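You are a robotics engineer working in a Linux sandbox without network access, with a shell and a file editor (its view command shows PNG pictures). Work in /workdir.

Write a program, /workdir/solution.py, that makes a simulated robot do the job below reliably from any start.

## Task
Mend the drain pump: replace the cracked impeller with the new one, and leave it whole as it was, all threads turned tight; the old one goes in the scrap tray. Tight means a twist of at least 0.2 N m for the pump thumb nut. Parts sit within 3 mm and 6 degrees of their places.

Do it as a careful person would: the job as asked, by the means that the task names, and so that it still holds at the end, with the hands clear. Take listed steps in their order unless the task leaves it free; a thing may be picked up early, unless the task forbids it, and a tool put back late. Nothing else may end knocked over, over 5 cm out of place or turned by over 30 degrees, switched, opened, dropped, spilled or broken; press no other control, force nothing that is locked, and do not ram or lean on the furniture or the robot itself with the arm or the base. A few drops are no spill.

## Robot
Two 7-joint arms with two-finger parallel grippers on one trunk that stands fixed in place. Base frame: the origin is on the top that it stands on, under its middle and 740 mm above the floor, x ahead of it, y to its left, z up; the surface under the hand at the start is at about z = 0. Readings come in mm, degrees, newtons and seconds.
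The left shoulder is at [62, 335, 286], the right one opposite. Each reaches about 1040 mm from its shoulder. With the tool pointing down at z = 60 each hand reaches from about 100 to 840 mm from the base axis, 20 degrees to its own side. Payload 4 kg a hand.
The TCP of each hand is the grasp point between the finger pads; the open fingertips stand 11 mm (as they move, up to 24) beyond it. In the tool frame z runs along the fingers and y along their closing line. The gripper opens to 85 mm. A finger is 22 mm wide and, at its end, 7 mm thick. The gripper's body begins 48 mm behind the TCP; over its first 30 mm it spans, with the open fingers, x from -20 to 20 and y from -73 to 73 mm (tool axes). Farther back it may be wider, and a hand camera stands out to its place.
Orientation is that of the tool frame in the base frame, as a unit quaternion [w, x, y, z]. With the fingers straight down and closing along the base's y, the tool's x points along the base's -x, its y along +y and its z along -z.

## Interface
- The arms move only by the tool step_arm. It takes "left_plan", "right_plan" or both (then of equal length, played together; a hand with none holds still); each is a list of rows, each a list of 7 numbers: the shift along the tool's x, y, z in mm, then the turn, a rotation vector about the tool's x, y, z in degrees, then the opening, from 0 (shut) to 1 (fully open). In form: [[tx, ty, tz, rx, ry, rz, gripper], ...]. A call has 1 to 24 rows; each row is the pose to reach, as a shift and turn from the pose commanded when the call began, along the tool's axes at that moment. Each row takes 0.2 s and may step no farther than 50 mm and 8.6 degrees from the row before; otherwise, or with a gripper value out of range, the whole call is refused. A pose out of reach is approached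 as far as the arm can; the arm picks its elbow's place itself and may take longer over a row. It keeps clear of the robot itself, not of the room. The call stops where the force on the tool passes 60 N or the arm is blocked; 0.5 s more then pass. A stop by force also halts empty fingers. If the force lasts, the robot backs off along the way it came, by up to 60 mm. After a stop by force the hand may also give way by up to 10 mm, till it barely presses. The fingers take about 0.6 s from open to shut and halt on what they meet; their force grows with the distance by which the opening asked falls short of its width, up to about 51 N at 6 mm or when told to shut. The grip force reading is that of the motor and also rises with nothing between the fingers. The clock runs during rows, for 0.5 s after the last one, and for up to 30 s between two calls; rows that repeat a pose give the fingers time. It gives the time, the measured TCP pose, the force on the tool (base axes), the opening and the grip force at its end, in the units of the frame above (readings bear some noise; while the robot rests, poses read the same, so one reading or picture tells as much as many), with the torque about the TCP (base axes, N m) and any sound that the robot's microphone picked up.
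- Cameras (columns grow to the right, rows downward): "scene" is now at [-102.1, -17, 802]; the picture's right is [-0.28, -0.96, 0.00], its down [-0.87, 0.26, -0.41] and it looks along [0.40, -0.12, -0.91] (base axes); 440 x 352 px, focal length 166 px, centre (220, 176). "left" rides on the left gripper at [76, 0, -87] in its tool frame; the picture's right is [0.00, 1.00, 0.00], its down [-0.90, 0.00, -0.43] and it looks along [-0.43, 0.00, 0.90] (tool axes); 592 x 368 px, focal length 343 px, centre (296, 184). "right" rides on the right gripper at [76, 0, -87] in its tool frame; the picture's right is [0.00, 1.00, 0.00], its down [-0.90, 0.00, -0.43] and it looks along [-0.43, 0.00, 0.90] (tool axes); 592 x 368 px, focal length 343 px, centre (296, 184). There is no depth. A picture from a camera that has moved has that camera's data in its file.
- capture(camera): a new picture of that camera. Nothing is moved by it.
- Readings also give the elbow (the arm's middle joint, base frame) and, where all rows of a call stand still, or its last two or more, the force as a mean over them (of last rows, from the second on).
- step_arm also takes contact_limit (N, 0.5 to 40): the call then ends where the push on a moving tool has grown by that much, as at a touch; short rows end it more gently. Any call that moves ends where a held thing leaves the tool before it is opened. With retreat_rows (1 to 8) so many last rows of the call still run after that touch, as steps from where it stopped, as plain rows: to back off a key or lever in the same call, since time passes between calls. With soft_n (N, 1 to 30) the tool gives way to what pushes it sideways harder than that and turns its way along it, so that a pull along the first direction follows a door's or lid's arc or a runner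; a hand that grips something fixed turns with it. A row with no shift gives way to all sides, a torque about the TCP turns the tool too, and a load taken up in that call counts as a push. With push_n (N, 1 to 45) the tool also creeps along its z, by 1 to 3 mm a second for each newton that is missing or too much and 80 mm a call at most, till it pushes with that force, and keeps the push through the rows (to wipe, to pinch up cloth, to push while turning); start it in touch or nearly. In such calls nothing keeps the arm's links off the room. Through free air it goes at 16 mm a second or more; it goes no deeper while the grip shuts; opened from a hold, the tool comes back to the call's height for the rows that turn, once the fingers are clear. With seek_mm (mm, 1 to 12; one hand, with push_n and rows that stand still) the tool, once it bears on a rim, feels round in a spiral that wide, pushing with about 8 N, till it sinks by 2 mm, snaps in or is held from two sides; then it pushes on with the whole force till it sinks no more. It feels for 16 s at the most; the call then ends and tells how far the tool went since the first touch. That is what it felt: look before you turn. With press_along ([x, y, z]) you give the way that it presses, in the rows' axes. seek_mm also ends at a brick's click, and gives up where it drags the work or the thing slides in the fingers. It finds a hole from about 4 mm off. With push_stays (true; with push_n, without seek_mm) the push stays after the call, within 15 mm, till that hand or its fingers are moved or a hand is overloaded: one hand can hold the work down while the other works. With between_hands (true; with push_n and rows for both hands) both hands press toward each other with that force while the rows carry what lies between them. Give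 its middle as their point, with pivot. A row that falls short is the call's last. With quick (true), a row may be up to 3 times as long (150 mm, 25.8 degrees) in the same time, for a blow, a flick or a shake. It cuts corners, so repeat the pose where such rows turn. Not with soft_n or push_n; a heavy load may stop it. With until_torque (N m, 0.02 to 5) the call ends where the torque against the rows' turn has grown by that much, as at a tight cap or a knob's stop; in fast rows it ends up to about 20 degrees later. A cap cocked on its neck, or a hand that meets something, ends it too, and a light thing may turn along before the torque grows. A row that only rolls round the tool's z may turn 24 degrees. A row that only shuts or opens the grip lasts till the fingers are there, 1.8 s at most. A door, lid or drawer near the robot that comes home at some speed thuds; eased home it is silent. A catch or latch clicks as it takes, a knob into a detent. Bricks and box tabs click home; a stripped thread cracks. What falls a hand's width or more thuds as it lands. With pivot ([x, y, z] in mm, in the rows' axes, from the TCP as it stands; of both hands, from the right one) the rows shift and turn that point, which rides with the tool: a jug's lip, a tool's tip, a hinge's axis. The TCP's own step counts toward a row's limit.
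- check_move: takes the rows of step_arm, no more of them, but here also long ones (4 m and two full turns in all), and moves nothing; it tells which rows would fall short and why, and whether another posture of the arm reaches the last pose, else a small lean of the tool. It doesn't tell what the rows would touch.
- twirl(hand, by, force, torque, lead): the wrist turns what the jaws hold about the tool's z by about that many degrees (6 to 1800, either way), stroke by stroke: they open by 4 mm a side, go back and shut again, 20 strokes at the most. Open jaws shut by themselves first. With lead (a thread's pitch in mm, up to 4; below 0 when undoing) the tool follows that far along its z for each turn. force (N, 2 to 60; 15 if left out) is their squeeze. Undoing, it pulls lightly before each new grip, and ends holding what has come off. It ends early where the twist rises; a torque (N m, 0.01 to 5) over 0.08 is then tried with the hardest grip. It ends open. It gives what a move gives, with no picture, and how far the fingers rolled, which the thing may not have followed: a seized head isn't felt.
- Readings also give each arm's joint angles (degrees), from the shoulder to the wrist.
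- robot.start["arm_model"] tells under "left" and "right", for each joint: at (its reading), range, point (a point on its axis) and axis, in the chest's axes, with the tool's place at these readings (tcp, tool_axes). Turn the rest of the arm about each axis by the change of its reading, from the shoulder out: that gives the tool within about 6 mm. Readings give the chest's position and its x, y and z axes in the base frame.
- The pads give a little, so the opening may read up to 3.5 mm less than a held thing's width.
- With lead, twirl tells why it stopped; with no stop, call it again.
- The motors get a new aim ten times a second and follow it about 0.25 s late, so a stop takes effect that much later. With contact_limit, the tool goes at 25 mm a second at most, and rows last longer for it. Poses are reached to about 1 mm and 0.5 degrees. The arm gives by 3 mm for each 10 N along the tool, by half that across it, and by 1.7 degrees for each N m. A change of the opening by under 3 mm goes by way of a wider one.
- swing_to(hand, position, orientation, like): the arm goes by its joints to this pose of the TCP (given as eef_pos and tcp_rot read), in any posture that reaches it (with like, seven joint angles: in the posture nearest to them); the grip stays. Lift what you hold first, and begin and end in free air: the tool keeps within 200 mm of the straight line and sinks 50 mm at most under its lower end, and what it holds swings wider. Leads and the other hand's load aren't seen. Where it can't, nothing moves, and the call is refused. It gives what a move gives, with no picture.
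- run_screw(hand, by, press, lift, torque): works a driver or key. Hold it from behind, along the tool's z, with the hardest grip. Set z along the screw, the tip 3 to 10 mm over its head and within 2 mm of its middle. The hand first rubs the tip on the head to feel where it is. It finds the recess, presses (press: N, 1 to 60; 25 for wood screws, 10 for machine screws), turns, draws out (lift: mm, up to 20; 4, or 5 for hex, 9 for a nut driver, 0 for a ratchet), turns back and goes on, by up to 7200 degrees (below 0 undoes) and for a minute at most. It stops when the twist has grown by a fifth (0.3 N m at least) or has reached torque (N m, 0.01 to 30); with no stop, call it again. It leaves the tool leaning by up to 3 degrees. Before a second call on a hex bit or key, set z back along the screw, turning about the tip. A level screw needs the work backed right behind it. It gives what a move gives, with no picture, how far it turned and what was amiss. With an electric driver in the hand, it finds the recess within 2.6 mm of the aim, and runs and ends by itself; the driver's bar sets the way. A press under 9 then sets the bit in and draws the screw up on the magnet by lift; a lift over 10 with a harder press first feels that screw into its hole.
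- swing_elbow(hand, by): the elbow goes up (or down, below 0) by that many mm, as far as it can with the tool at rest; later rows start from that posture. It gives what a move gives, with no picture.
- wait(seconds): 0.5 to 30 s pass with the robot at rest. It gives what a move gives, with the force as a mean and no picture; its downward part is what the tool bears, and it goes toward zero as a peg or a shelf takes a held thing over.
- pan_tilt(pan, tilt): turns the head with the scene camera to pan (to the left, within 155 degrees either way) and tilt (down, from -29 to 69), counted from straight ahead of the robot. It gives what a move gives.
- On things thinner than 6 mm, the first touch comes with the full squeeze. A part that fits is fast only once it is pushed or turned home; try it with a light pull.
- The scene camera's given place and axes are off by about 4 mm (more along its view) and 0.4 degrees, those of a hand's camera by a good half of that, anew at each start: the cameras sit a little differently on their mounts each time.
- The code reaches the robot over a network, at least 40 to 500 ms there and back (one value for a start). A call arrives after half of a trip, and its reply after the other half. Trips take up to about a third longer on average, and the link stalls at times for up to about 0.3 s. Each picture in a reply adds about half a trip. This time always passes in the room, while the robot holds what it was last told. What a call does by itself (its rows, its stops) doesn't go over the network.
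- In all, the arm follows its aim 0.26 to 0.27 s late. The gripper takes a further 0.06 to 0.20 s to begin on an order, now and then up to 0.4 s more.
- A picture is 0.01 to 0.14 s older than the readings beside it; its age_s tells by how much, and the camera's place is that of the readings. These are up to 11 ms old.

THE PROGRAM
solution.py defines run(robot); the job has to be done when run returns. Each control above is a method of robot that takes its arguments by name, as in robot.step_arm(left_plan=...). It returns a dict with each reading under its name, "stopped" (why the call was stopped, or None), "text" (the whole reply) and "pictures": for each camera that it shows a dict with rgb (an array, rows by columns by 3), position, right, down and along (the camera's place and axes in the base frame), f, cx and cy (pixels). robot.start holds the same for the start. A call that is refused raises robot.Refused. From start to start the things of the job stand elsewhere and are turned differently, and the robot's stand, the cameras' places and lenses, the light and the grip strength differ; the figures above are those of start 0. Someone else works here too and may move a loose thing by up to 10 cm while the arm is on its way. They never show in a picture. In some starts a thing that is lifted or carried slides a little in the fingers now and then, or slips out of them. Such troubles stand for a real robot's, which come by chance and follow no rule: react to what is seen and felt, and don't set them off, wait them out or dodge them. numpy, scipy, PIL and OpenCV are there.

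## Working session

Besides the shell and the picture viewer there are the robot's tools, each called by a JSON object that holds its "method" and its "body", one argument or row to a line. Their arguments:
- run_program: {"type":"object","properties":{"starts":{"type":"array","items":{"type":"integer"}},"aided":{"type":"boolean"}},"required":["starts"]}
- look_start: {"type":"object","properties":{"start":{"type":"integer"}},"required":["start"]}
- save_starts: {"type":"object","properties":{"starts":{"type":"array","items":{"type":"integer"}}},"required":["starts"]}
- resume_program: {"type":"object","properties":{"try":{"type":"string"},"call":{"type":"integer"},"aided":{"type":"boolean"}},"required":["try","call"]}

Start 0 reads:
t: 0.0
left_eef_pos: [338.5, 163.8, 359.5]
left_tcp_rot: [0.0, 0.0, 1.0, 0.0]
left_contact_force: [-0.4, -0.6, -0.6]
left_ft_torque: [-0.02, 0.02, 0.02]
left_finger_gap: 85.1
left_grasp_force: 0.0
left_joint angles: [16.4, 2.1, -14.8, 94.8, 0.6, 83.1, 148.8]
left_elbow: [73.6, 332.2, 705.6]
right_eef_pos: [442.1, -126.1, 336.7]
right_tcp_rot: [0.0, 0.0, 1.0, 0.0]
right_contact_force: [-0.2, 0.3, 0.7]
right_ft_torque: [0.01, -0.01, 0.0]
right_finger_gap: 85.2
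right_grasp_force: 0.0
right_joint angles: [4.8, 20.0, -33.7, 80.0, 11.0, 83.2, 141.8]
right_elbow: [200.6, -324.0, 684.6]
chest position: [0.1, -0.1, 285.8]
chest axes: [[1.0, 0.0, 0.0], [0.0, 1.0, 0.0], [0.0, 0.0, 1.0]]
head pan, tilt: [-16.3, 65.7]
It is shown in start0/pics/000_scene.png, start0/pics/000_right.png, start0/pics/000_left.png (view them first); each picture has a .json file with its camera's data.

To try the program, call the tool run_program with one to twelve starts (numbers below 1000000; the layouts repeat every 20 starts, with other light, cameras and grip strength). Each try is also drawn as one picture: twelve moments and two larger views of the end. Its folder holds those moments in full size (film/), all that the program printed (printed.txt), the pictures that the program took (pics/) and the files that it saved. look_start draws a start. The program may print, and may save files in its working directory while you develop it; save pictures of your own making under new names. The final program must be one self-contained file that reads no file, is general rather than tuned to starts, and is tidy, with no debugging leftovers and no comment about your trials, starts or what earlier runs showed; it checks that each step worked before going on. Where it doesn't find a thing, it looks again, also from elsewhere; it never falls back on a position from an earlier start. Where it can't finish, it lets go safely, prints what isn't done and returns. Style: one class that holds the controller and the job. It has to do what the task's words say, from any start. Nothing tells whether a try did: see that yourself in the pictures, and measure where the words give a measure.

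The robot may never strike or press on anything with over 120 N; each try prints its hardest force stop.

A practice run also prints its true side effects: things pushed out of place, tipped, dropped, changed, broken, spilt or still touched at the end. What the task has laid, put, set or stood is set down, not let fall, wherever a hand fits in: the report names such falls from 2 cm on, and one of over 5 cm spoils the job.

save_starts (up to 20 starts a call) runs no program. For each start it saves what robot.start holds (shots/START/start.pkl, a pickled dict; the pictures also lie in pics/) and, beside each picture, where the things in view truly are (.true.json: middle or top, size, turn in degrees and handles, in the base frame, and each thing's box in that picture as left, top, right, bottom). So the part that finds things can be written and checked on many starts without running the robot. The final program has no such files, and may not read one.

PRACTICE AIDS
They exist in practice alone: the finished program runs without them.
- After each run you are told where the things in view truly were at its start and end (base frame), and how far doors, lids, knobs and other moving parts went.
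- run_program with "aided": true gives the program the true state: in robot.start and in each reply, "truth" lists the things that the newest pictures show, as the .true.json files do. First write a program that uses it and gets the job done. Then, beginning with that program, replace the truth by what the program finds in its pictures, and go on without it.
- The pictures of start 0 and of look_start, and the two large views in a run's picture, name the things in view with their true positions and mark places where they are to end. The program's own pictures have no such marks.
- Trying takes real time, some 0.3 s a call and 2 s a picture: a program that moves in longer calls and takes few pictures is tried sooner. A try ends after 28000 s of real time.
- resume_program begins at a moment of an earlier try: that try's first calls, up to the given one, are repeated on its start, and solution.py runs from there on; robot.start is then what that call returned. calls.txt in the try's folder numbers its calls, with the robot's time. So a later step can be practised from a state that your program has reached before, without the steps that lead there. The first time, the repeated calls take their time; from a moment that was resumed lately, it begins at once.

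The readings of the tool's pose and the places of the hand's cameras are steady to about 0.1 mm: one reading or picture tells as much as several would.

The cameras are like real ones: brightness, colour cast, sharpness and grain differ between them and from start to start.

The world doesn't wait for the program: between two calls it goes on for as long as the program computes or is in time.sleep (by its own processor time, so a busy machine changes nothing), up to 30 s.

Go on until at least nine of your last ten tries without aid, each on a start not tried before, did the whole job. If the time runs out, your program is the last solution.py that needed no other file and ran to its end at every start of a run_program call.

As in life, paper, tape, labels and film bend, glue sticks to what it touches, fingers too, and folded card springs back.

```bash
cd /workdir; ls -laR . | head -50; cat start0/pics/*.json; nproc; free -g; python3 -c "import cv2, scipy, numpy; print(cv2.__version__, scipy.__version__, numpy.__version__)"
```

```text
.:
total 16
drwxr-xr-x  4 agent agent 4096 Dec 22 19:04 .
drwxr-xr-x 22 root  root  4096 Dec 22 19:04 ..
drwxr-xr-x  2 agent agent 4096 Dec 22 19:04 pics
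drwxr-xr-x  3 agent agent 4096 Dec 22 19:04 start0

./pics:
total 8
drwxr-xr-x 2 agent agent 4096 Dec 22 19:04 .
drwxr-xr-x 4 agent agent 4096 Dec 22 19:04 ..

./start0:
total 12
drwxr-xr-x 3 agent agent 4096 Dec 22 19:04 .
drwxr-xr-x 4 agent agent 4096 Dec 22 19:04 ..
drwxr-xr-x 2 agent agent 4096 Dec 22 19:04 pics

./start0/pics:
total 772
drwxr-xr-x 2 agent agent   4096 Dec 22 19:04 .
drwxr-xr-x 3 agent agent   4096 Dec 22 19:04 ..
-rw-r--r-- 1 agent agent    192 Jan  1  1970 000_left.json
-rw-r--r-- 1 agent agent 287074 Jan  1  1970 000_left.png
-rw-r--r-- 1 agent agent    193 Jan  1  1970 000_right.json
-rw-r--r-- 1 agent agent 263241 Jan  1  1970 000_right.png
-rw-r--r-- 1 agent agent    197 Jan  1  1970 000_scene.json
-rw-r--r-- 1 agent agent 212288 Jan  1  1970 000_scene.png
{"position": [262.9, 163.9, 447.4], "right": [0.0002, 1.0, 0.0003], "down": [0.9019, -0.0002, 0.4321], "along": [0.4321, 0.0001, -0.9019], "f": 343.2, "cx": 296.0, "cy": 184.0, "age_s": 0.042}{"position": [367.1, -125.3, 423.8], "right": [0.0005, 1.0, 0.0006], "down": [0.9021, -0.0007, 0.4317], "along": [0.4317, 0.0003, -0.9021], "f": 343.2, "cx": 296.0, "cy": 184.0, "age_s": 0.042}{"position": [-102.1, -17.0, 802.0], "right": [-0.2813, -0.9596, 0.0], "down": [-0.8745, 0.2563, -0.4117], "along": [0.3951, -0.1158, -0.9113], "f": 166.0, "cx": 220.0, "cy": 176.0, "age_s": 0.044}2
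               total        used        free      shared  buff/cache   available
Mem:               3           0           3           0           0           3
Swap:              0           0           0
4.12.0 1.16.1 2.3.5
```

View /workdir/start0/pics/000_scene.png

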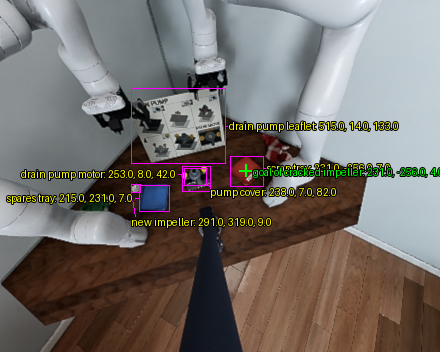

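View /workdir/start0/pics/000_right.png

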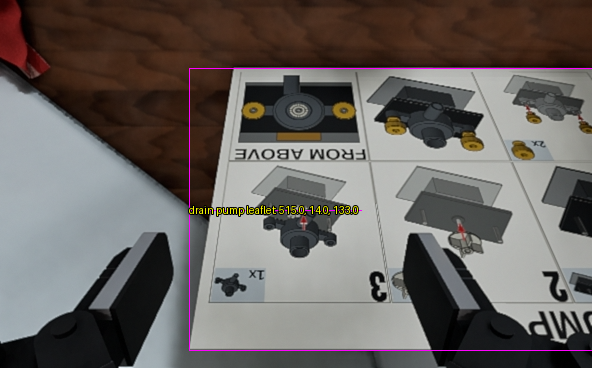

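View /workdir/start0/pics/000_left.png

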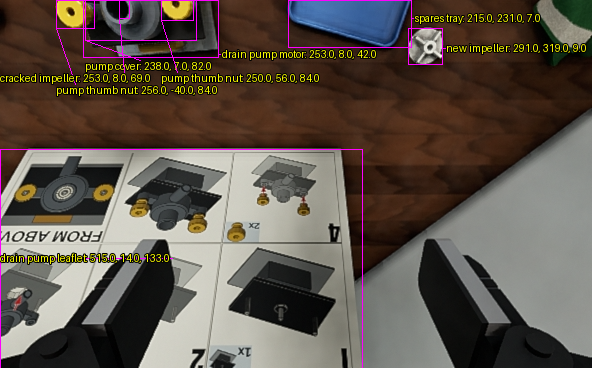

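{"method": "save_starts", "body": {
  "starts": [0,1,2,3,4,5,6,7,8,9,10,11,12,13,14,15,16,17,18,19]
}}

```text
shots/0: start.pkl, pics/000_scene.true.json, pics/000_right.true.json, pics/000_left.true.json
shots/1: start.pkl, pics/000_scene.true.json, pics/000_right.true.json, pics/000_left.true.json
shots/2: start.pkl, pics/000_scene.true.json, pics/000_right.true.json, pics/000_left.true.json
shots/3: start.pkl, pics/000_scene.true.json, pics/000_right.true.json, pics/000_left.true.json
shots/4: start.pkl, pics/000_scene.true.json, pics/000_right.true.json, pics/000_left.true.json
shots/5: start.pkl, pics/000_scene.true.json, pics/000_right.true.json, pics/000_left.true.json
shots/6: start.pkl, pics/000_scene.true.json, pics/000_right.true.json, pics/000_left.true.json
shots/7: start.pkl, pics/000_scene.true.json, pics/000_right.true.json, pics/000_left.true.json
shots/8: start.pkl, pics/000_scene.true.json, pics/000_right.true.json, pics/000_left.true.json
shots/9: start.pkl, pics/000_scene.true.json, pics/000_right.true.json, pics/000_left.true.json
shots/10: start.pkl, pics/000_scene.true.json, pics/000_right.true.json, pics/000_left.true.json
shots/11: start.pkl, pics/000_scene.true.json, pics/000_right.true.json, pics/000_left.true.json
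shots/12: start.pkl, pics/000_scene.true.json, pics/000_right.true.json, pics/000_left.true.json
shots/13: start.pkl, pics/000_scene.true.json, pics/000_right.true.json, pics/000_left.true.json
shots/14: start.pkl, pics/000_scene.true.json, pics/000_right.true.json, pics/000_left.true.json
shots/15: start.pkl, pics/000_scene.true.json, pics/000_right.true.json, pics/000_left.true.json
shots/16: start.pkl, pics/000_scene.true.json, pics/000_right.true.json, pics/000_left.true.json
shots/17: start.pkl, pics/000_scene.true.json, pics/000_right.true.json, pics/000_left.true.json
shots/18: start.pkl, pics/000_scene.true.json, pics/000_right.true.json, pics/000_left.true.json
shots/19: start.pkl, pics/000_scene.true.json, pics/000_right.true.json, pics/000_left.true.json
```

{"method": "look_start", "body": {
  "start": 1
}}

```text
t: 0.0
left_eef_pos: [464.1, 283.3, 330.9]
left_tcp_rot: [0.001, -0.001, 1.0, 0.0]
left_contact_force: [0.7, 0.1, 0.9]
left_ft_torque: [0.0, -0.01, -0.01]
left_finger_gap: 84.9
left_grasp_force: 0.2
left_joint angles: [135.1, -45.1, 79.0, 88.3, 44.8, 98.9, 128.2]
left_elbow: [277.9, 527.5, 585.8]
right_eef_pos: [440.9, -132.0, 331.7]
right_tcp_rot: [0.001, 0.0, 1.0, 0.0]
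right_contact_force: [0.6, 0.4, -0.2]
right_ft_torque: [0.01, 0.02, -0.02]
right_finger_gap: 85.2
right_grasp_force: 0.0
right_joint angles: [-0.1, 20.7, -40.1, 81.6, 13.3, 82.4, 140.1]
right_elbow: [205.3, -336.8, 681.3]
chest position: [0.0, -0.3, 285.8]
chest axes: [[1.0, 0.0, 0.0], [0.0, 1.0, 0.0], [0.0, 0.0, 1.0]]
head pan, tilt: [6.7, 68.1]
pictures: runs/002_start1/pics/000_scene.png, runs/002_start1/pics/000_right.png, runs/002_start1/pics/000_left.png
```

```bash
cd /workdir; cat shots/0/pics/*.true.json; echo; python3 -c "
import pickle
s=pickle.load(open('shots/0/start.pkl','rb'))
for k,v in s.items():
    if k=='pictures':
        for c,p in v.items(): print(c,{a:(b if a!='rgb' else b.shape) for a,b in p.items()})
    else: print(k,repr(v))
"
```

```text
{"time_s": 0.0, "things": [{"name": "drain pump motor", "centre": [253.0, 8.0, 42.0], "size": [120.0, 90.0, 84.0], "yaw": -86.0, "tilt": 0, "foot_top_z": [0.0, 84.0], "box": [83, 0, 218, 57]}, {"name": "new impeller", "centre": [291.0, 319.0, 9.0], "size": [40.0, 40.0, 18.0], "yaw": 57.0, "tilt": 0, "foot_top_z": [0.0, 18.0], "box": [408, 28, 442, 64]}, {"name": "pump cover", "centre": [238.0, 7.0, 82.0], "size": [114.0, 86.0, 48.0], "yaw": -86.0, "tilt": 0, "foot_top_z": [58.0, 106.0], "box": [85, 0, 196, 40]}, {"name": "pump thumb nut", "centre": [250.0, 56.0, 84.0], "size": [26.0, 26.0, 24.0], "yaw": -86.0, "tilt": 0, "foot_top_z": [72.0, 96.0], "box": [161, 0, 193, 20]}, {"name": "pump thumb nut", "centre": [256.0, -40.0, 84.0], "size": [26.0, 26.0, 24.0], "yaw": -86.0, "tilt": 0, "foot_top_z": [72.0, 96.0], "box": [56, 0, 94, 28]}, {"name": "cracked impeller", "centre": [253.0, 8.0, 69.0], "size": [40.0, 40.0, 18.0], "yaw": -86.0, "tilt": 0, "foot_top_z": [60.0, 78.0], "box": [119, 0, 129, 18]}, {"name":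 "pmp scrap", "top": [231.0, -256.0, 4.0], "size": [124.0, 124.0], "yaw": -63.0}, {"name": "drain pump leaflet", "centre": [515.0, 14.0, 133.0], "size": [420.0, 193.0, 265.0], "yaw": -90.0, "tilt": 0, "foot_top_z": [0.0, 265.0], "box": [0, 149, 362, 368]}, {"name": "spares tray", "centre": [215.0, 231.0, 7.0], "size": [130.0, 130.0, 14.0], "yaw": -104.0, "tilt": 0, "foot_top_z": [0.0, 14.0], "box": [288, 0, 411, 47]}, {"name": "scrap tray", "centre": [231.0, -256.0, 7.0], "size": [130.0, 130.0, 14.0], "yaw": -63.0, "tilt": 0, "foot_top_z": [0.0, 14.0]}]}{"time_s": 0.0, "things": [{"name": "drain pump motor", "centre": [253.0, 8.0, 42.0], "size": [120.0, 90.0, 84.0], "yaw": -86.0, "tilt": 0, "foot_top_z": [0.0, 84.0]}, {"name": "new impeller", "centre": [291.0, 319.0, 9.0], "size": [40.0, 40.0, 18.0], "yaw": 57.0, "tilt": 0, "foot_top_z": [0.0, 18.0]}, {"name": "pump cover", "centre": [238.0, 7.0, 82.0], "size": [114.0, 86.0, 48.0], "yaw": -86.0, "tilt": 0, "foot_top_z": [58.0, 106.0]}, {"name": "pump thumb nut", "centre": [250.0, 56.0, 84.0], "size": [26.0, 26.0, 24.0], "yaw": -86.0, "tilt": 0, "foot_top_z": [72.0, 96.0]}, {"name": "pump thumb nut", "centre": [256.0, -40.0, 84.0], "size": [26.0, 26.0, 24.0], "yaw": -86.0, "tilt": 0, "foot_top_z": [72.0, 96.0]}, {"name": "cracked impeller", "centre": [253.0, 8.0, 69.0], "size": [40.0, 40.0, 18.0], "yaw": -86.0, "tilt": 0, "foot_top_z": [60.0, 78.0]}, {"name": "pmp scrap", "top": [231.0, -256.0, 4.0], "size": [124.0, 124.0], "yaw": -63.0}, {"name": "drain pump leaflet", "centre": [515.0, 14.0, 133.0], "size": [420.0, 193.0, 265.0], "yaw": -90.0, "tilt": 0, "foot_top_z": [0.0, 265.0], "box": [189, 68, 592, 350]}, {"name": "spares tray", "centre": [215.0, 231.0, 7.0], "size": [130.0, 130.0, 14.0], "yaw": -104.0, "tilt": 0, "foot_top_z":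 [0.0, 14.0]}, {"name": "scrap tray", "centre": [231.0, -256.0, 7.0], "size": [130.0, 130.0, 14.0], "yaw": -63.0, "tilt": 0, "foot_top_z": [0.0, 14.0]}]}{"time_s": 0.0, "things": [{"name": "drain pump motor", "centre": [253.0, 8.0, 42.0], "size": [120.0, 90.0, 84.0], "yaw": -86.0, "tilt": 0, "foot_top_z": [0.0, 84.0], "box": [182, 166, 210, 191]}, {"name": "new impeller", "centre": [291.0, 319.0, 9.0], "size": [40.0, 40.0, 18.0], "yaw": 57.0, "tilt": 0, "foot_top_z": [0.0, 18.0], "box": [131, 184, 140, 192]}, {"name": "pump cover", "centre": [238.0, 7.0, 82.0], "size": [114.0, 86.0, 48.0], "yaw": -86.0, "tilt": 0, "foot_top_z": [58.0, 106.0], "box": [184, 168, 206, 185]}, {"name": "pump thumb nut", "centre": [250.0, 56.0, 84.0], "size": [26.0, 26.0, 24.0], "yaw": -86.0, "tilt": 0, "foot_top_z": [72.0, 96.0]}, {"name": "pump thumb nut", "centre": [256.0, -40.0, 84.0], "size": [26.0, 26.0, 24.0], "yaw": -86.0, "tilt": 0, "foot_top_z": [72.0, 96.0]}, {"name": "cracked impeller", "centre": [253.0, 8.0, 69.0], "size": [40.0, 40.0, 18.0], "yaw": -86.0, "tilt": 0, "foot_top_z": [60.0, 78.0]}, {"name": "pmp scrap", "top": [231.0, -256.0, 4.0], "size": [124.0, 124.0], "yaw": -63.0}, {"name": "drain pump leaflet", "centre": [515.0, 14.0, 133.0], "size": [420.0, 193.0, 265.0], "yaw": -90.0, "tilt": 0, "foot_top_z": [0.0, 265.0], "box": [131, 88, 225, 163]}, {"name": "spares tray", "centre": [215.0, 231.0, 7.0], "size": [130.0, 130.0, 14.0], "yaw": -104.0, "tilt": 0, "foot_top_z": [0.0, 14.0], "box": [139, 185, 169, 211]}, {"name": "scrap tray", "centre": [231.0, -256.0, 7.0], "size": [130.0, 130.0, 14.0], "yaw": -63.0, "tilt": 0, "foot_top_z": [0.0, 14.0], "box": [230, 156, 263, 186]}]}
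stopped None
text 't: 0.0\nleft_eef_pos: [338.5, 163.8, 359.5]\nleft_tcp_rot: [0.0, 0.0, 1.0, 0.0]\nleft_contact_force: [-0.4, -0.6, -0.6]\nleft_ft_torque: [-0.02, 0.02, 0.02]\nleft_finger_gap: 85.1\nleft_grasp_force: 0.0\nleft_joint angles: [16.4, 2.1, -14.8, 94.8, 0.6, 83.1, 148.8]\nleft_elbow: [73.6, 332.2, 705.6]\nright_eef_pos: [442.1, -126.1, 336.7]\nright_tcp_rot: [0.0, 0.0, 1.0, 0.0]\nright_contact_force: [-0.2, 0.3, 0.7]\nright_ft_torque: [0.01, -0.01, 0.0]\nright_finger_gap: 85.2\nright_grasp_force: 0.0\nright_joint angles: [4.8, 20.0, -33.7, 80.0, 11.0, 83.2, 141.8]\nright_elbow: [200.6, -324.0, 684.6]\nchest position: [0.1, -0.1, 285.8]\nchest axes: [[1.0, 0.0, 0.0], [0.0, 1.0, 0.0], [0.0, 0.0, 1.0]]\nhead pan, tilt: [-16.3, 65.7]'
t 0.0
left_eef_pos [338.5, 163.8, 359.5]
left_tcp_rot [0.0, 0.0, 1.0, 0.0]
left_contact_force [-0.4, -0.6, -0.6]
left_ft_torque [-0.02, 0.02, 0.02]
left_finger_gap 85.1
left_grasp_force 0.0
left_joint angles [16.4, 2.1, -14.8, 94.8, 0.6, 83.1, 148.8]
left_elbow [73.6, 332.2, 705.6]
right_eef_pos [442.1, -126.1, 336.7]
right_tcp_rot [0.0, 0.0, 1.0, 0.0]
right_contact_force [-0.2, 0.3, 0.7]
right_ft_torque [0.01, -0.01, 0.0]
right_finger_gap 85.2
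right_grasp_force 0.0
right_joint angles [4.8, 20.0, -33.7, 80.0, 11.0, 83.2, 141.8]
right_elbow [200.6, -324.0, 684.6]
chest position [0.1, -0.1, 285.8]
chest axes [[1.0, 0.0, 0.0], [0.0, 1.0, 0.0], [0.0, 0.0, 1.0]]
head pan, tilt [-16.3, 65.7]
scene {'position': array([-102.1,  -17. ,  802. ]), 'right': array([-0.2813, -0.9596,  0.    ]), 'down': array([-0.8745,  0.2563, -0.4117]), 'along': array([ 0.3951, -0.1158, -0.9113]), 'f': 166.0, 'cx': 220.0, 'cy': 176.0, 'age_s': 0.044, 'rgb': (352, 440, 3)}
right {'position': array([ 367.1, -125.3,  423.8]), 'right': array([5.e-04, 1.e+00, 6.e-04]), 'down': array([ 9.021e-01, -7.000e-04,  4.317e-01]), 'along': array([ 4.317e-01,  3.000e-04, -9.021e-01]), 'f': 343.2, 'cx': 296.0, 'cy': 184.0, 'age_s': 0.042, 'rgb': (368, 592, 3)}
left {'position': array([262.9, 163.9, 447.4]), 'right': array([2.e-04, 1.e+00, 3.e-04]), 'down': array([ 9.019e-01, -2.000e-04,  4.321e-01]), 'along': array([ 4.321e-01,  1.000e-04, -9.019e-01]), 'f': 343.2, 'cx': 296.0, 'cy': 184.0, 'age_s': 0.042, 'rgb': (368, 592, 3)}
arm_model {'left': {'at': [16.38, 2.14, -14.78, 94.78, 0.56, 83.14, 148.77], 'range': [[-175.0, 175.0], [-126.0, 126.0], [-175.0, 175.0], [2.0, 145.0], [-175.0, 175.0], [-117.0, 117.0], [-175.0, 175.0]], 'point': [[60.0, 330.0, -128.3], [61.5, 335.2, 0.0], [70.9, 339.1, 210.3], [75.1, 331.4, 420.6], [248.8, 218.7, 395.8], [338.7, 164.0, 383.1], [338.6, 163.8, 215.7]], 'axis': [[0.0, 0.0, -1.0], [0.2821, 0.9594, 0.0], [0.0359, -0.0106, 0.9993], [0.5173, 0.8557, -0.0095], [0.8491, -0.5146, -0.1193], [0.5183, 0.8552, 0.0001], [0.0003, 0.0, -1.0]], 'slides': [False, False, False, False, False, False, False], 'tcp': [338.6, 163.8, 73.6], 'tool_axes': [[-1.0, -0.0001, -0.0003], [-0.0001, 1.0, 0.0], [0.0003, 0.0, -1.0]]}, 'right': {'at': [4.84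, 20.03, -33.67, 80.04, 11.02, 83.19, 141.79], 'range': [[-175.0, 175.0], [-126.0, 126.0], [-175.0, 175.0], [2.0, 145.0], [-175.0, 175.0], [-117.0, 117.0], [-175.0, 175.0]], 'point': [[60.0, -330.0, -128.3], [60.5, -335.4, 0.0], [132.8, -335.6, 197.7], [200.8, -324.5, 396.6], [359.7, -191.5, 373.1], [442.3, -126.3, 360.6], [442.2, -126.1, 193.1]], 'axis': [[0.0, 0.0, 1.0], [-0.0845, 0.9964, 0.0], [-0.3413, -0.0289, -0.9395], [-0.5893, 0.7853, 0.1899], [-0.7802, -0.6142, 0.1183], [-0.6185, 0.7858, 0.0001], [-0.0001, -0.0002, 1.0]], 'slides': [False, False, False, False, False, False, False], 'tcp': [442.2, -126.1, 51.1], 'tool_axes': [[-1.0, 0.0001, -0.0001], [0.0001, 1.0, 0.0002], [0.0001, 0.0002, -1.0]]}}
```

```bash
cd /workdir; python3 -c "
from PIL import Image
import numpy as np
for k in range(2):
  M=Image.new('RGB',(440*4,352*3))
  for i in range(10):
    im=Image.open(f'shots/{k*10+i}/pics/000_scene.png'); M.paste(im,((i%4)*440,(i//4)*352))
  M.save(f'pics/scenes{k}.png')
"
```

```text
(no output)
```

View /workdir/pics/scenes0.png

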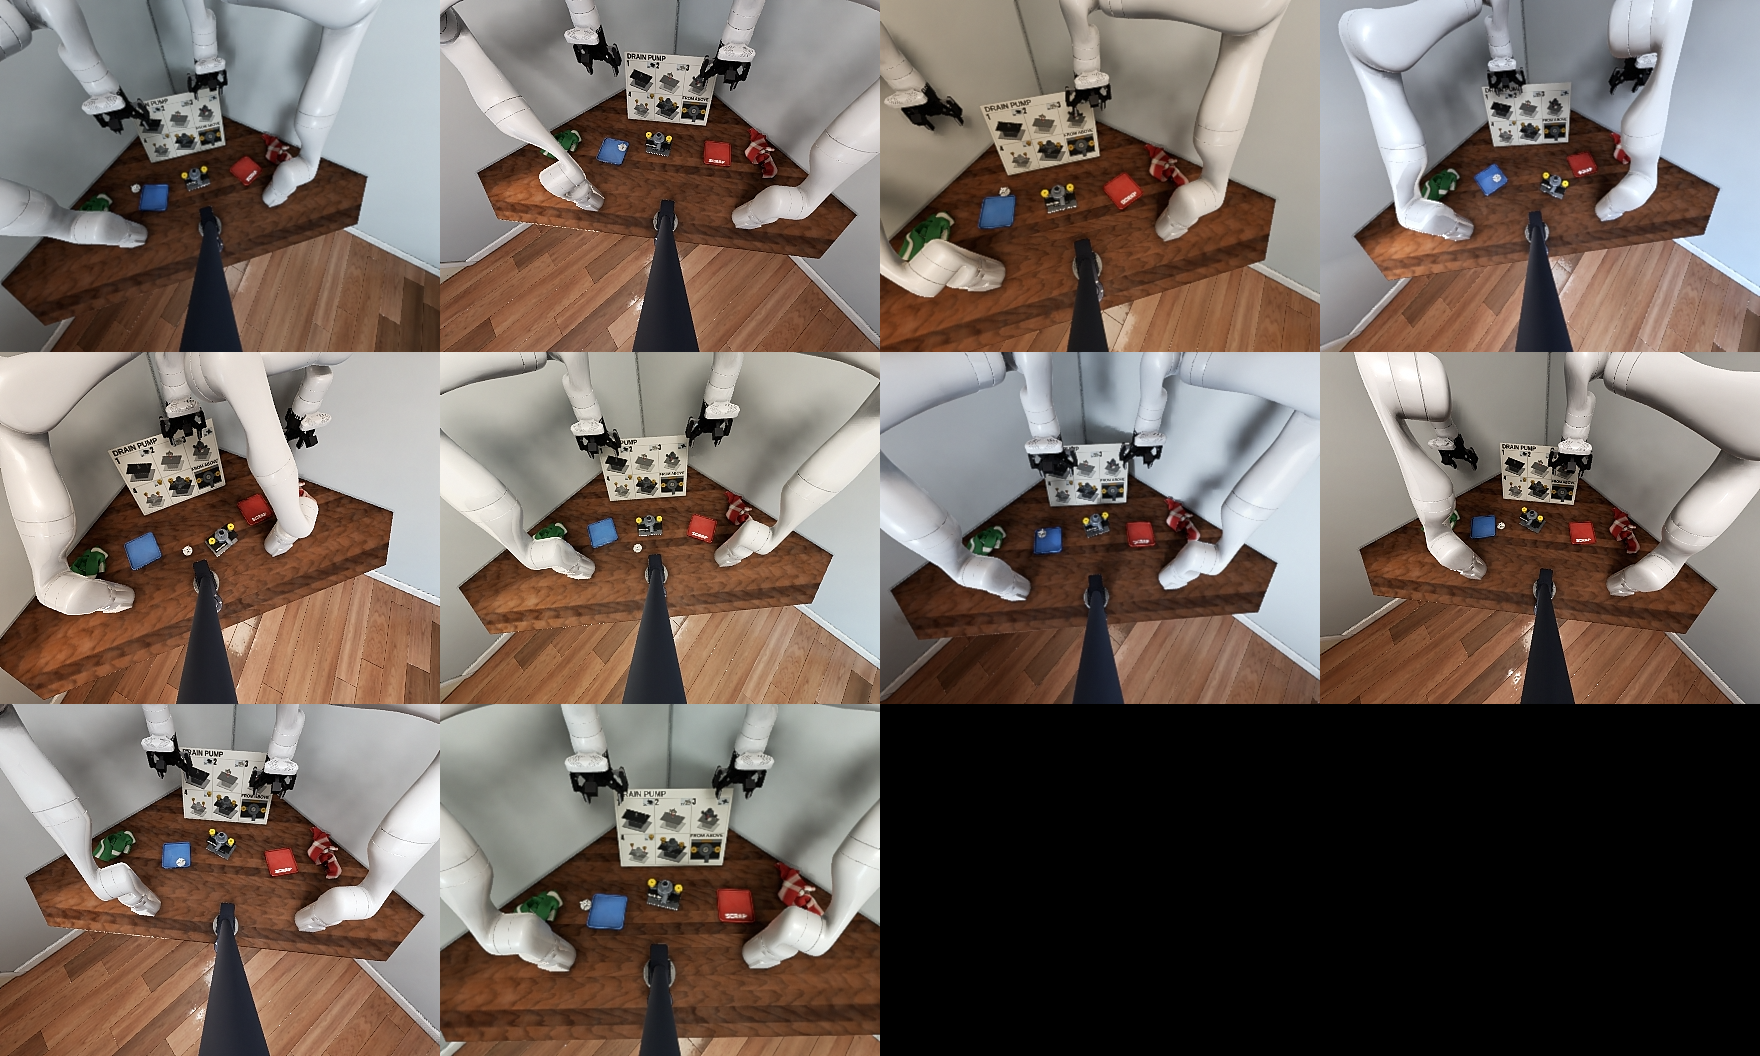

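View /workdir/pics/scenes1.png

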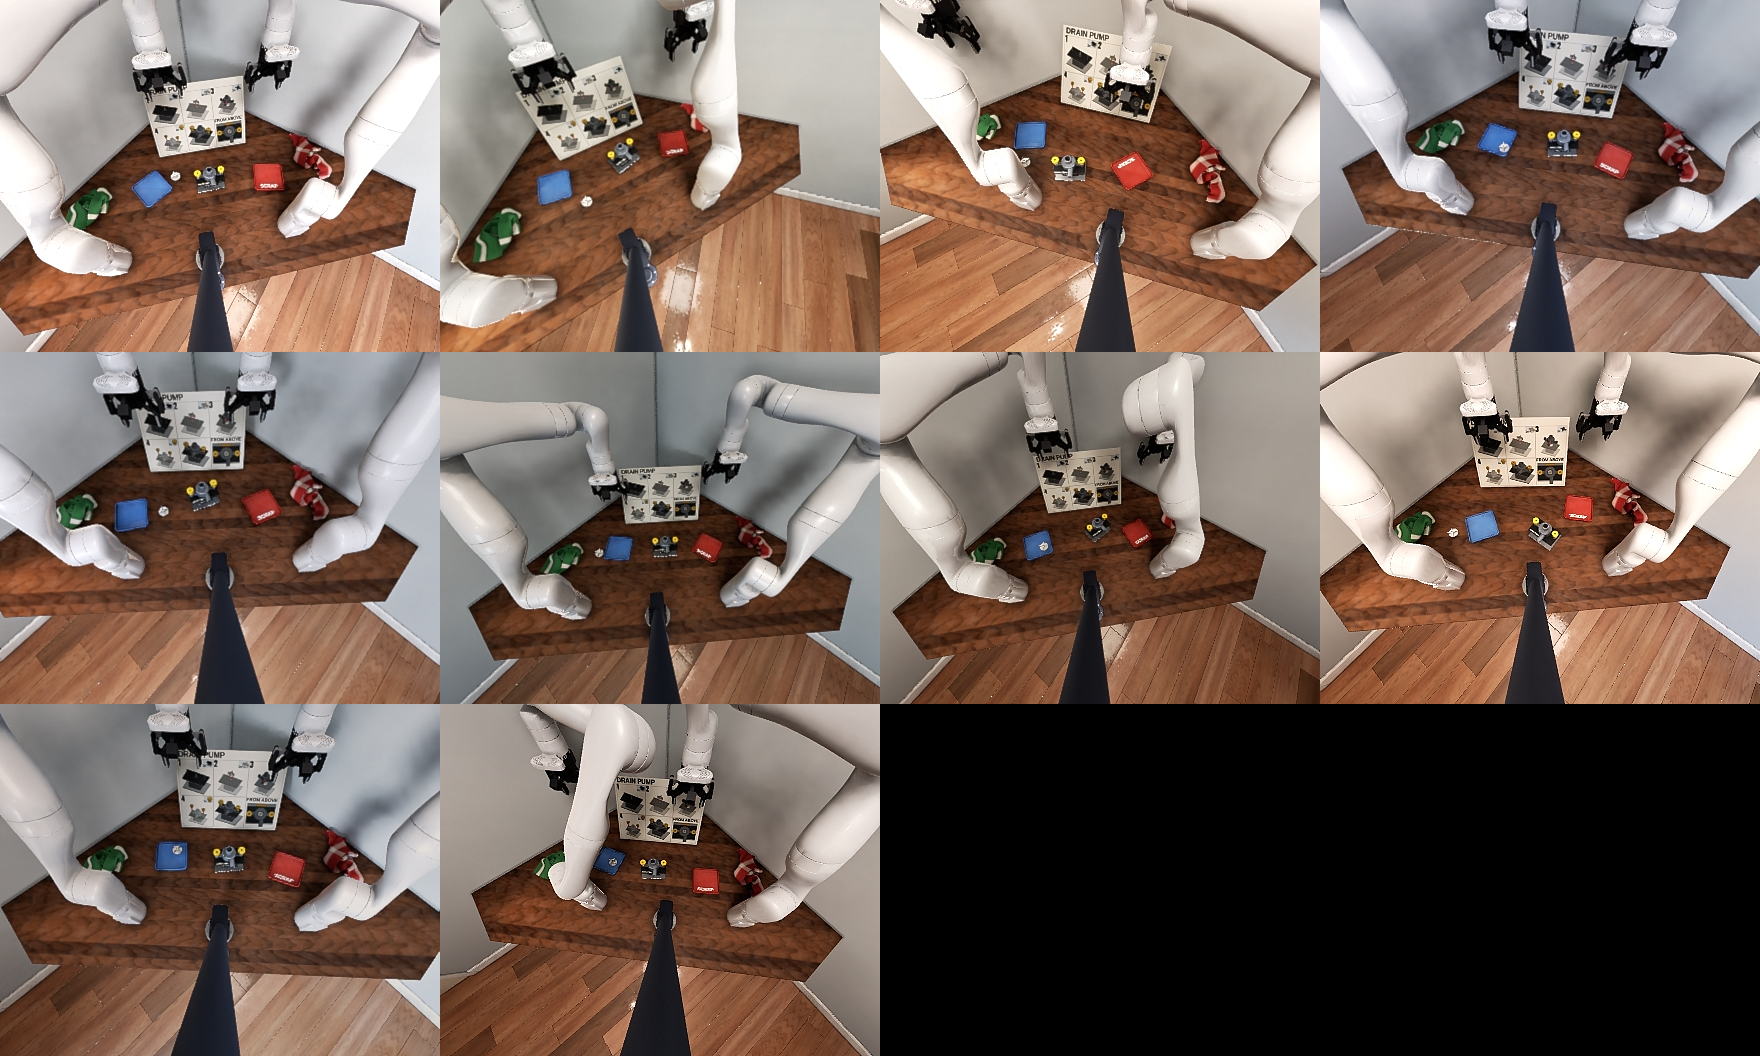

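```bash
cd /workdir; python3 -c "
import json,pickle
for i in range(20):
    T={}
    for c in ['scene','left','right']:
        for t in json.load(open(f'shots/{i}/pics/000_{c}.true.json'))['things']:
            T.setdefault(t['name'],[])
            v=(t.get('centre',t.get('top')),t.get('yaw'),t.get('tilt'))
            if v not in T[t['name']]: T[t['name']].append(v)
    s=pickle.load(open(f'shots/{i}/start.pkl','rb'))
    f=lambda n:' '.join('%d,%d,%d/%d'%(*v[0],v[1]) for v in T.get(n,[]))
    print(i,'mot',f('drain pump motor'),'cov',f('pump cover'),'old',f('cracked impeller'),'new',f('new impeller'),'nuts',f('pump thumb nut'),'sp',f('spares tray'),'sc',f('scrap tray'),'lf',f('drain pump leaflet'), [k for k in T if k not in ['drain pump motor','pump cover','cracked impeller','new impeller','pump thumb nut','spares tray','scrap tray','drain pump leaflet','pmp scrap']])
    print('    f',[round(s['pictures'][c]['f']) for c in ['scene','left','right']],s['pictures']['left']['rgb'].shape, s['left_eef_pos'],s['right_eef_pos'],s['chest position'], [round(a) for a in s['left_joint angles']],[round(a) for a in s['right_joint angles']])
"
```

```text
0 mot 253,8,42/-86 cov 238,7,82/-86 old 253,8,69/-86 new 291,319,9/57 nuts 250,56,84/-86 256,-40,84/-86 sp 215,231,7/-104 sc 231,-256,7/-63 lf 515,14,133/-90 []
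    f [166, 343, 343] (368, 592, 3) [338.5, 163.8, 359.5] [442.1, -126.1, 336.7] [0.1, -0.1, 285.8] [16, 2, -15, 95, 1, 83, 149] [5, 20, -34, 80, 11, 83, 142]
1 mot 371,71,42/-96 cov 355,73,82/-96 old 371,71,69/-96 new 344,254,13/89 nuts 376,119,84/-96 366,24,84/-96 sp 316,296,7/-98 sc 361,-220,7/-91 lf 621,49,133/-90 ['green glass cloth', 'red tea towel']
    f [180, 343, 343] (368, 592, 3) [464.1, 283.3, 330.9] [440.9, -132.0, 331.7] [0.0, -0.3, 285.8] [135, -45, 79, 88, 45, 99, 128] [0, 21, -40, 82, 13, 82, 140]
2 mot 280,49,42/-90 cov 265,49,82/-90 old  new 376,277,9/-56 nuts 280,97,84/-90 280,1,84/-90 sp 290,304,7/-99 sc 255,-211,7/-68 lf 550,49,133/-90 ['green glass cloth', 'red tea towel']
    f [207, 343, 343] (368, 592, 3) [515.4, 357.3, 284.6] [443.9, -120.4, 305.8] [-0.2, -0.1, 285.9] [-44, 54, -95, 82, 54, 99, 137] [7, 21, -31, 84, 11, 78, 141]
3 mot 209,-111,42/-123 cov 196,-103,82/-123 old  new 295,172,13/-81 nuts 183,-152,84/-123 sp 290,202,7/-59 sc 316,-279,7/-80 lf 578,-30,133/-93 ['red tea towel']
    f [170, 343, 343] (368, 592, 3) [541.4, 46.4, 303.9] [467.4, -418.4, 320.4] [0.1, -0.2, 285.7] [21, 37, -21, 57, 13, 88, 142] [37, 27, 76, 88, -26, 85, -140]
4 mot 154,-116,42/-70 cov 139,-121,82/-70 old  new 161,37,9/153 nuts 137,-71,84/-70 170,-161,84/-70 sp  sc 249,-317,7/-83 lf 504,-18,133/-85 ['red tea towel']
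    f [189, 343, 343] (368, 592, 3) [451.1, -88.9, 307.4] [325.3, -434.9, 270.3] [0.2, -0.0, 285.9] [37, 40, -23, 52, 14, 91, 125] [-134, -36, -70, 113, -34, 83, -107]
5 mot 245,14,42/-90 cov 229,14,82/-90 old  new 137,82,9/53 nuts  sp 232,256,7/-73 sc 215,-250,7/-114 lf 515,14,133/-90 ['red tea towel']
    f [168, 343, 343] (368, 592, 3) [429.9, 164.0, 313.2] [407.9, -212.6, 356.2] [-0.1, -0.1, 285.6] [-5, 18, -39, 89, 11, 78, 145] [-33, 18, -69, 88, 17, 86, 143]
6 mot 344,-18,42/-74 cov 329,-22,82/-74 old 344,-18,69/-74 new 321,255,13/80 nuts 331,28,84/-74 357,-65,84/-74 sp 282,222,7/-86 sc 286,-238,7/-90 lf 586,14,133/-90 ['red tea towel']
    f [177, 343, 343] (368, 592, 3) [360.7, 106.9, 365.1] [420.8, -185.2, 328.2] [0.1, -0.0, 285.5] [13, 10, -28, 86, 5, 85, 138] [-19, 18, -56, 89, 15, 81, 142]
7 mot 347,98,42/-115 cov 334,104,82/-115 old 347,98,69/-115 new 307,269,9/-12 nuts 368,141,84/-115 327,54,84/-115 sp 288,361,7/-76 sc 311,-173,7/-80 lf 586,85,133/-90 ['green glass cloth']
    f [165, 343, 343] (368, 592, 3) [448.6, 410.8, 272.5] [374.0, -40.4, 352.9] [0.0, 0.0, 285.9] [34, 22, 64, 98, -20, 73, -146] [40, 16, -4, 79, 1, 85, 137]
8 mot 373,53,42/-116 cov 359,59,82/-116 old 373,53,69/-116 new 272,232,13/121 nuts 394,96,84/-116 352,10,84/-116 sp 307,259,7/-81 sc 319,-230,7/-74 lf 621,49,133/-90 ['red tea towel', 'green glass cloth']
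    f [191, 343, 343] (368, 592, 3) [487.1, 241.7, 287.3] [446.9, -108.4, 274.4] [0.0, 0.0, 285.7] [-28, 31, -64, 86, 28, 80, 142] [8, 24, -32, 87, 13, 73, 138]
9 mot 281,-24,42/-105 cov 266,-20,82/-105 old  new 249,276,9/-14 nuts 293,23,84/-105 269,-70,84/-105 sp 220,190,7/-95 sc 237,-288,7/-93 lf 515,-57,133/-90 []
    f [228, 343, 343] (368, 592, 3) [433.7, 152.9, 343.6] [488.0, -238.8, 306.3] [-0.2, 0.0, 286.0] [-3, 18, -39, 82, 11, 84, 144] [-27, 31, -64, 83, 28, 83, 143]
10 mot 315,-57,42/-90 cov 300,-57,82/-90 old  new 373,91,9/113 nuts 315,-9,84/-90 315,-105,84/-90 sp 330,196,7/-58 sc 280,-314,7/-102 lf 586,-57,133/-90 ['red tea towel']
    f [204, 343, 343] (368, 592, 3) [457.5, 46.2, 366.9] [460.9, -287.7, 340.4] [0.1, -0.2, 285.8] [33, 25, -4, 64, 2, 91, 143] [-41, 30, -77, 84, 29, 88, 145]
11 mot 388,-133,42/-78 cov 373,-136,82/-78 old 388,-133,69/-78 new 282,85,9/-103 nuts 378,-86,84/-78 398,-180,84/-78 sp 409,177,7/-102 sc 345,-369,7/-111 lf 621,-92,133/-90 ['red tea towel']
    f [203, 343, 343] (368, 592, 3) [459.7, -13.8, 369.6] [458.1, -456.7, 345.4] [0.0, 0.1, 285.8] [40, 31, -2, 54, 1, 96, 139] [26, 22, 65, 84, -20, 87, -142]
12 mot 211,216,42/-76 cov 196,213,82/-76 old  new 196,410,9/-42 nuts 200,263,84/-76 223,170,84/-76 sp 321,436,7/-72 sc 272,-23,7/134 lf 623,158,133/-91 ['green glass cloth']
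    f [214, 343, 343] (368, 592, 3) [406.6, 598.4, 326.6] [372.8, 52.1, 277.4] [0.0, 0.0, 285.8] [-27, 18, 15, 82, -5, 81, -138] [51, 27, 0, 77, 0, 76, 130]
13 mot 351,-24,42/-81 cov 336,-27,82/-81 old 351,-24,69/-81 new 310,215,13/16 nuts 344,23,84/-81 359,-72,84/-81 sp 344,250,7/-102 sc 315,-242,7/-111 lf 621,-21,133/-90 []
    f [213, 343, 343] (368, 592, 3) [435.5, 147.6, 333.1] [426.5, -172.2, 334.0] [0.1, -0.1, 285.7] [-2, 19, -39, 84, 12, 82, 143] [-15, 19, -52, 86, 15, 82, 142]
14 mot 344,56,42/-71 cov 330,51,82/-71 old 344,56,69/-71 new 288,226,9/114 nuts 329,102,84/-71 360,11,84/-71 sp 273,356,7/-82 sc 291,-188,7/-68 lf 586,85,133/-90 ['red tea towel']
    f [209, 343, 343] (368, 592, 3) [410.3, 207.6, 343.5] [447.6, -103.5, 312.9] [-0.0, 0.2, 285.9] [-14, 12, -41, 90, 8, 82, 152] [8, 23, -33, 81, 12, 80, 139]
15 mot 315,-57,42/-90 cov 300,-57,82/-90 old  new 314,283,9/169 nuts  sp 332,183,7/-99 sc 304,-282,7/-128 lf 586,-57,133/-90 ['green glass cloth', 'red tea towel']
    f [170, 343, 343] (368, 592, 3) [432.7, 155.8, 273.1] [463.5, -284.2, 312.9] [0.2, 0.2, 285.9] [-3, 20, -38, 93, 13, 71, 142] [-42, 35, -82, 88, 34, 87, 139]
16 mot 308,-69,42/-59 cov 295,-77,82/-59 old  new 256,213,13/-4 nuts  sp 268,242,7/-78 sc 256,-276,7/-69 lf 550,-21,133/-90 ['red tea towel']
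    f [167, 343, 343] (368, 592, 3) [454.5, 70.0, 369.4] [469.1, -341.7, 280.5] [0.0, 0.0, 286.0] [19, 24, -24, 67, 9, 91, 139] [50, 31, 81, 95, -31, 81, -145]
17 mot 215,-57,42/-132 cov 203,-47,82/-132 old  new 262,350,9/101 nuts 247,-22,84/-132 182,-93,84/-132 sp 280,221,7/-75 sc 338,-229,7/-103 lf 581,21,133/-94 ['red tea towel']
    f [193, 343, 343] (368, 592, 3) [447.0, 108.0, 326.3] [478.4, -258.1, 285.8] [-0.2, -0.1, 285.8] [13, 21, -25, 79, 9, 82, 142] [-33, 33, -70, 88, 31, 80, 141]
18 mot 289,-26,42/-83 cov 274,-28,82/-83 old  new 335,195,13/141 nuts 283,22,84/-83 295,-73,84/-83 sp 303,215,7/-85 sc 262,-268,7/-109 lf 550,-21,133/-90 ['red tea towel']
    f [208, 343, 343] (368, 592, 3) [441.6, 127.5, 341.7] [416.3, -195.3, 322.0] [0.0, 0.1, 286.0] [6, 20, -32, 80, 10, 84, 142] [-22, 18, -58, 91, 15, 79, 143]
19 mot 247,81,42/-86 cov 232,80,82/-86 old  new 268,299,13/153 nuts  sp 274,320,7/-107 sc 218,-180,7/-87 lf 516,83,133/-89 ['green glass cloth']
    f [170, 343, 343] (368, 592, 3) [393.4, 375.0, 322.3] [374.5, -35.9, 333.7] [-0.0, 0.2, 285.8] [-129, -40, -71, 98, -38, 96, -122] [39, 17, -6, 82, 2, 82, 136]
```

```bash
mkdir -p /workdir/dev; cd /workdir; cat > dev/base.py <<'EOF'
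import numpy as np, cv2, pickle, math
from scipy.spatial.transform import Rotation as Rot

DOWN = np.diag([-1.0, 1.0, -1.0])
def Rz(a): return Rot.from_euler('z', a, degrees=True).as_matrix()
def down(yaw, tilt=0.0):
    return Rz(yaw) @ DOWN @ Rot.from_euler('y', tilt, degrees=True).as_matrix()

class Dev:
    def __init__(s, robot):
        s.r = robot; s.last = robot.start
        s.grip = {h: min(1.0, robot.start[h+'_finger_gap']/85.0) for h in ('left','right')}
        s.truth = {}
        s.note(robot.start)
        s.n = 0
    def note(s, rep):
        if 'left_eef_pos' in rep: s.last = rep
        if rep.get('truth'):
            t = rep['truth']
            s.rawtruth = t
            t = t['things'] if isinstance(t, dict) else t
            new = {}
            for x in t: new.setdefault(x['name'], []).append(x)
            s.truth.update(new)
        return rep
    def pose(s, h):
        w,x,y,z = s.last[h+'_tcp_rot']
        return np.array(s.last[h+'_eef_pos'], float), Rot.from_quat([x,y,z,w]).as_matrix()
    def rows(s, h, p, R, step=45.0, g=None, n=None):
        p0, R0 = s.pose(h)
        d = R0.T @ (np.asarray(p, float)-p0)
        rv = np.degrees(Rot.from_matrix(R0.T @ R).as_rotvec())
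        n = n or max(1, math.ceil(np.linalg.norm(d)/step), math.ceil(np.linalg.norm(rv)/8.0))
        g = s.grip[h] if g is None else g
        return [[*map(float, d*(i+1)/n), *map(float, rv*(i+1)/n), float(g)] for i in range(n)]
    def go(s, h, p, R=None, step=45.0, g=None, **kw):
        if R is None: R = s.pose(h)[1]
        if g is not None: s.grip[h] = g
        while True:
            rows = s.rows(h, p, R, step)
            rep = s.note(s.r.step_arm(**{h+'_plan': rows[:24]}, **kw))
            if len(rows) <= 24 or rep['stopped']: return rep
    def rel(s, h, rows, **kw):
        s.grip[h] = rows[-1][6]
        return s.note(s.r.step_arm(**{h+'_plan': [list(map(float, r)) for r in rows]}, **kw))
    def setgrip(s, h, g):
        return s.rel(h, [[0,0,0,0,0,0,g]])
    def show(s, h, tag=''):
        l = s.last; p, R = s.pose(h)
        yaw = math.degrees(math.atan2(-R[0,1], R[1,1]))
        print(tag, 't', l['t'], 'p', p, 'yaw %.1f' % yaw, 'z', np.round(R[:,2],3), 'F', l[h+'_contact_force'], 'T', l[h+'_ft_torque'], 'gap', l[h+'_finger_gap'], 'gf', l[h+'_grasp_force'], 'q', [round(a) for a in l[h+'_joint angles']], 'stop', l['stopped'])
    def cap(s, cam, name=None):
        rep = s.r.capture(camera=cam)
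        pic = rep['pictures'][cam]
        s.note(rep)
        if name:
            pickle.dump(dict(pic=pic, truth=rep.get('truth'), pose=s.pose(cam) if cam!='scene' else None), open(name+'.pkl','wb'))
            cv2.imwrite(name+'.png', pic['rgb'][:,:,::-1])
        return pic
    def T(s, name, i=0):
        t = s.truth[name][i]
        return np.array(t['centre'], float), t['yaw']
EOF
cat > dev/e1.py <<'EOF'
def run(robot):
    s = Dev(robot)
    print(robot.start.get('truth'))
    m, yaw = s.T('drain pump motor')
    h = 'left'
    rep = s.go(h, [300, 160, 330], down(0))
    print(rep.keys()); print(rep['text'])
    s.show(h)
    rep = s.go('right', [300, -280, 340], down(0))
    # leaflet
    rep = s.go(h, [400, 14, 290], down(0, 0)); s.show(h)
    rep = robot.capture(camera=h); print(rep.keys()); print(rep['text'])
    s.cap(h, 'leaf_a')
    s.go(h, [380, 14, 250], down(0, -20)); s.show(h); s.cap(h, 'leaf_b')
    s.go(h, [420, 110, 215], down(0, -20)); s.show(h); s.cap(h, 'leaf_c')
    s.go(h, [420, -60, 215], down(0, -20)); s.show(h); s.cap(h, 'leaf_d')
    s.go(h, [m[0], m[1], 200], down(0)); s.show(h); s.cap(h, 'pump_a')
    s.go(h, [m[0], m[1], 140], down(0)); s.show(h); s.cap(h, 'pump_b')
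    s.go(h, [m[0]+20, m[1], 140], down(0, 25)); s.show(h); s.cap(h, 'pump_c')
    s.go(h, [m[0], m[1], 140], down(0)); s.show(h)
    for a in (-45, -90, -135, -180):
        s.go(h, [m[0], m[1], 140], down(a)); s.show(h); s.cap(h, 'pump_y%d' % a)
    s.go(h, [m[0], m[1], 200], down(-90)); s.show(h)
    n, _ = s.T('new impeller')
    s.go(h, [n[0], n[1], 200], down(0)); s.show(h)
    s.go(h, [n[0], n[1], 70], down(0)); s.show(h); s.cap(h, 'imp_a')
    s.go(h, [n[0]+20, n[1], 50], down(0, 25)); s.show(h); s.cap(h, 'imp_b')
    s.go(h, [n[0], n[1], 50], down(0, -25)); s.show(h); s.cap(h, 'imp_c')
EOF
cat dev/base.py dev/e1.py > solution.py
```

```text
(no output)
```

{"method": "run_program", "body": {
  "starts": [0],
  "aided": true
}}

```text
start 0: the program ran to its end; ended at 33 s after 34 calls; force stops 0; side effects: none; picture: runs/003_start0/film.png
truly, at the start (base frame, mm): drain pump motor middle [253.0, 8.0, 42.0], turned -86.0 degrees; new impeller middle [291.0, 319.0, 9.0], turned 57.0 degrees; pump cover middle [238.0, 7.0, 82.0], turned -86.0 degrees; pump thumb nut middle [250.0, 56.0, 84.0], turned -86.0 degrees; pump thumb nut middle [256.0, -40.0, 84.0], turned -86.0 degrees; cracked impeller middle [253.0, 8.0, 69.0], turned -86.0 degrees; pmp scrap top [231.0, -256.0, 4.0], turned -63.0 degrees; drain pump leaflet middle [515.0, 14.0, 133.0], turned -90.0 degrees; spares tray middle [215.0, 231.0, 7.0], turned -104.0 degrees; scrap tray middle [231.0, -256.0, 7.0], turned -63.0 degrees
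truly, at the end (base frame, mm): drain pump motor middle [253.0, 8.0, 42.0], turned -86.0 degrees; new impeller middle [291.0, 319.0, 9.0], turned 57.0 degrees; pump cover middle [238.0, 7.0, 82.0], turned -86.0 degrees; pump thumb nut middle [250.0, 56.0, 84.0], turned -86.0 degrees; pump thumb nut middle [256.0, -40.0, 84.0], turned -86.0 degrees; pmp scrap top [231.0, -256.0, 4.0], turned -63.0 degrees; spares tray middle [215.0, 231.0, 7.0], turned -104.0 degrees; drain pump leaflet middle [515.0, 14.0, 133.0], turned -90.0 degrees; scrap tray middle [231.0, -256.0, 7.0], turned -63.0 degrees; red tea towel middle [280.0, -465.0, 21.0], its own corners [[154.0, -469.0, 1.0], [245.0, -515.0, 1.0], [419.0, -414.0, 1.0], [310.0, -511.0, 23.0]], 19% lying open; green glass cloth middle [232.0, 505.0, 22.0], its own corners [[287.0, 557.0, 7.0], [248.0, 459.0, 1.0], [296.0, 476.0, 32.0], [167.0, 631.0, 1.0]], 25% lying open
 stop None
 t 13.7 p [252.3   7.8 139. ] yaw 0.1 z [-0.004 -0.002 -1.   ] F [0.1, -0.9, 0.4] T [0.0, -0.02, -0.02] gap 85.1 gf 0.1 q [42, 24, -22, 114, 12, 45, 108] stop None
 t 15.5 p [272.3   7.8 140.3] yaw -0.1 z [-0.422 -0.002 -0.907] F [0.7, -1.2, 0.5] T [0.06, 0.02, -0.01] gap 85.1 gf 0.0 q [24, 38, -30, 97, -1, 65, 130] stop None
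 t 17.3 p [254.2   8.4 141. ] yaw 0.2 z [-0.006  0.006 -1.   ] F [-0.1, -0.1, -0.2] T [0.02, 0.02, -0.03] gap 85.1 gf 0.1 q [41, 24, -23, 113, 13, 46, 108] stop None
 t 19.2 p [252.9   7.6 140.2] yaw -45.2 z [ 0.004 -0.002 -1.   ] F [-0.5, 0.0, 0.1] T [0.0, 0.02, 0.01] gap 85.1 gf 0.1 q [33, 26, -35, 113, 21, 46, 145] stop None
 t 21.4 p [252.6   8.5 138.6] yaw -90.2 z [-0.    -0.003 -1.   ] F [-0.5, -0.1, -0.8] T [-0.03, 0.04, -0.01] gap 85.1 gf 0.1 q [20, 34, -57, 113, 36, 52, 175] stop None
 t 23.9 p [252.4   8.5 140.7] yaw -132.8 z [-0.003  0.003 -1.   ] F [-0.1, 0.0, 0.0] T [-0.01, -0.01, -0.02] gap 85.1 gf 0.2 q [21, 89, -120, 113, 76, 117, 175] stop None
 t 25.1 p [251.2   8.8 140.6] yaw -133.5 z [ 0.001  0.003 -1.   ] F [0.3, 0.1, 0.4] T [0.03, 0.03, -0.03] gap 85.1 gf 0.0 q [21, 89, -120, 113, 76, 117, 175] stop None
 t 27.2 p [252.7   7.6 200.6] yaw -89.7 z [ 0.001  0.001 -1.   ] F [-0.6, 0.0, -0.1] T [-0.02, -0.04, 0.03] gap 85.1 gf 0.1 q [13, 67, -108, 107, 62, 99, 143] stop None
 t 29.3 p [268.3 144.3 199.6] yaw -50.8 z [ 0.004  0.    -1.   ] F [-0.2, -0.2, -0.3] T [0.03, -0.06, -0.02] gap 85.1 gf 0.0 q [-12, 62, -114, 123, 54, 92, 113] stop stopped in row 7 (left hand): the arm was blocked (upper arm on something outside); the commanded pose is now the measured one
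 t 30.3 p [264.3 146.7 193.3] yaw -49.8 z [ 0.007  0.001 -1.   ] F [-0.7, 0.0, 0.3] T [0.01, 0.0, 0.0] gap 85.1 gf 0.1 q [-12, 61, -113, 124, 54, 91, 111] stop stopped in row 2 (left hand): the arm was blocked (upper arm on something outside); the commanded pose is now the measured one
 t 31.6 p [263.8 151.2 188.1] yaw -48.5 z [-0.001  0.022 -1.   ] F [1.2, 0.2, 0.2] T [0.01, 0.03, 0.01] gap 85.1 gf 0.1 q [-12, 61, -112, 124, 54, 91, 110] stop stopped in row 2 (left hand): the arm was blocked (upper arm on something outside); the commanded pose is now the measured one
 t 32.9 p [259.6 151.9 182.7] yaw -48.3 z [ 0.014  0.007 -1.   ] F [0.3, 0.3, 0.2] T [0.0, 0.0, 0.02] gap 85.1 gf 0.1 q [-12, 61, -112, 126, 55, 90, 108] stop stopped in row 2 (left hand): the arm was blocked (upper arm on something outside); the commanded pose is now the measured one
```

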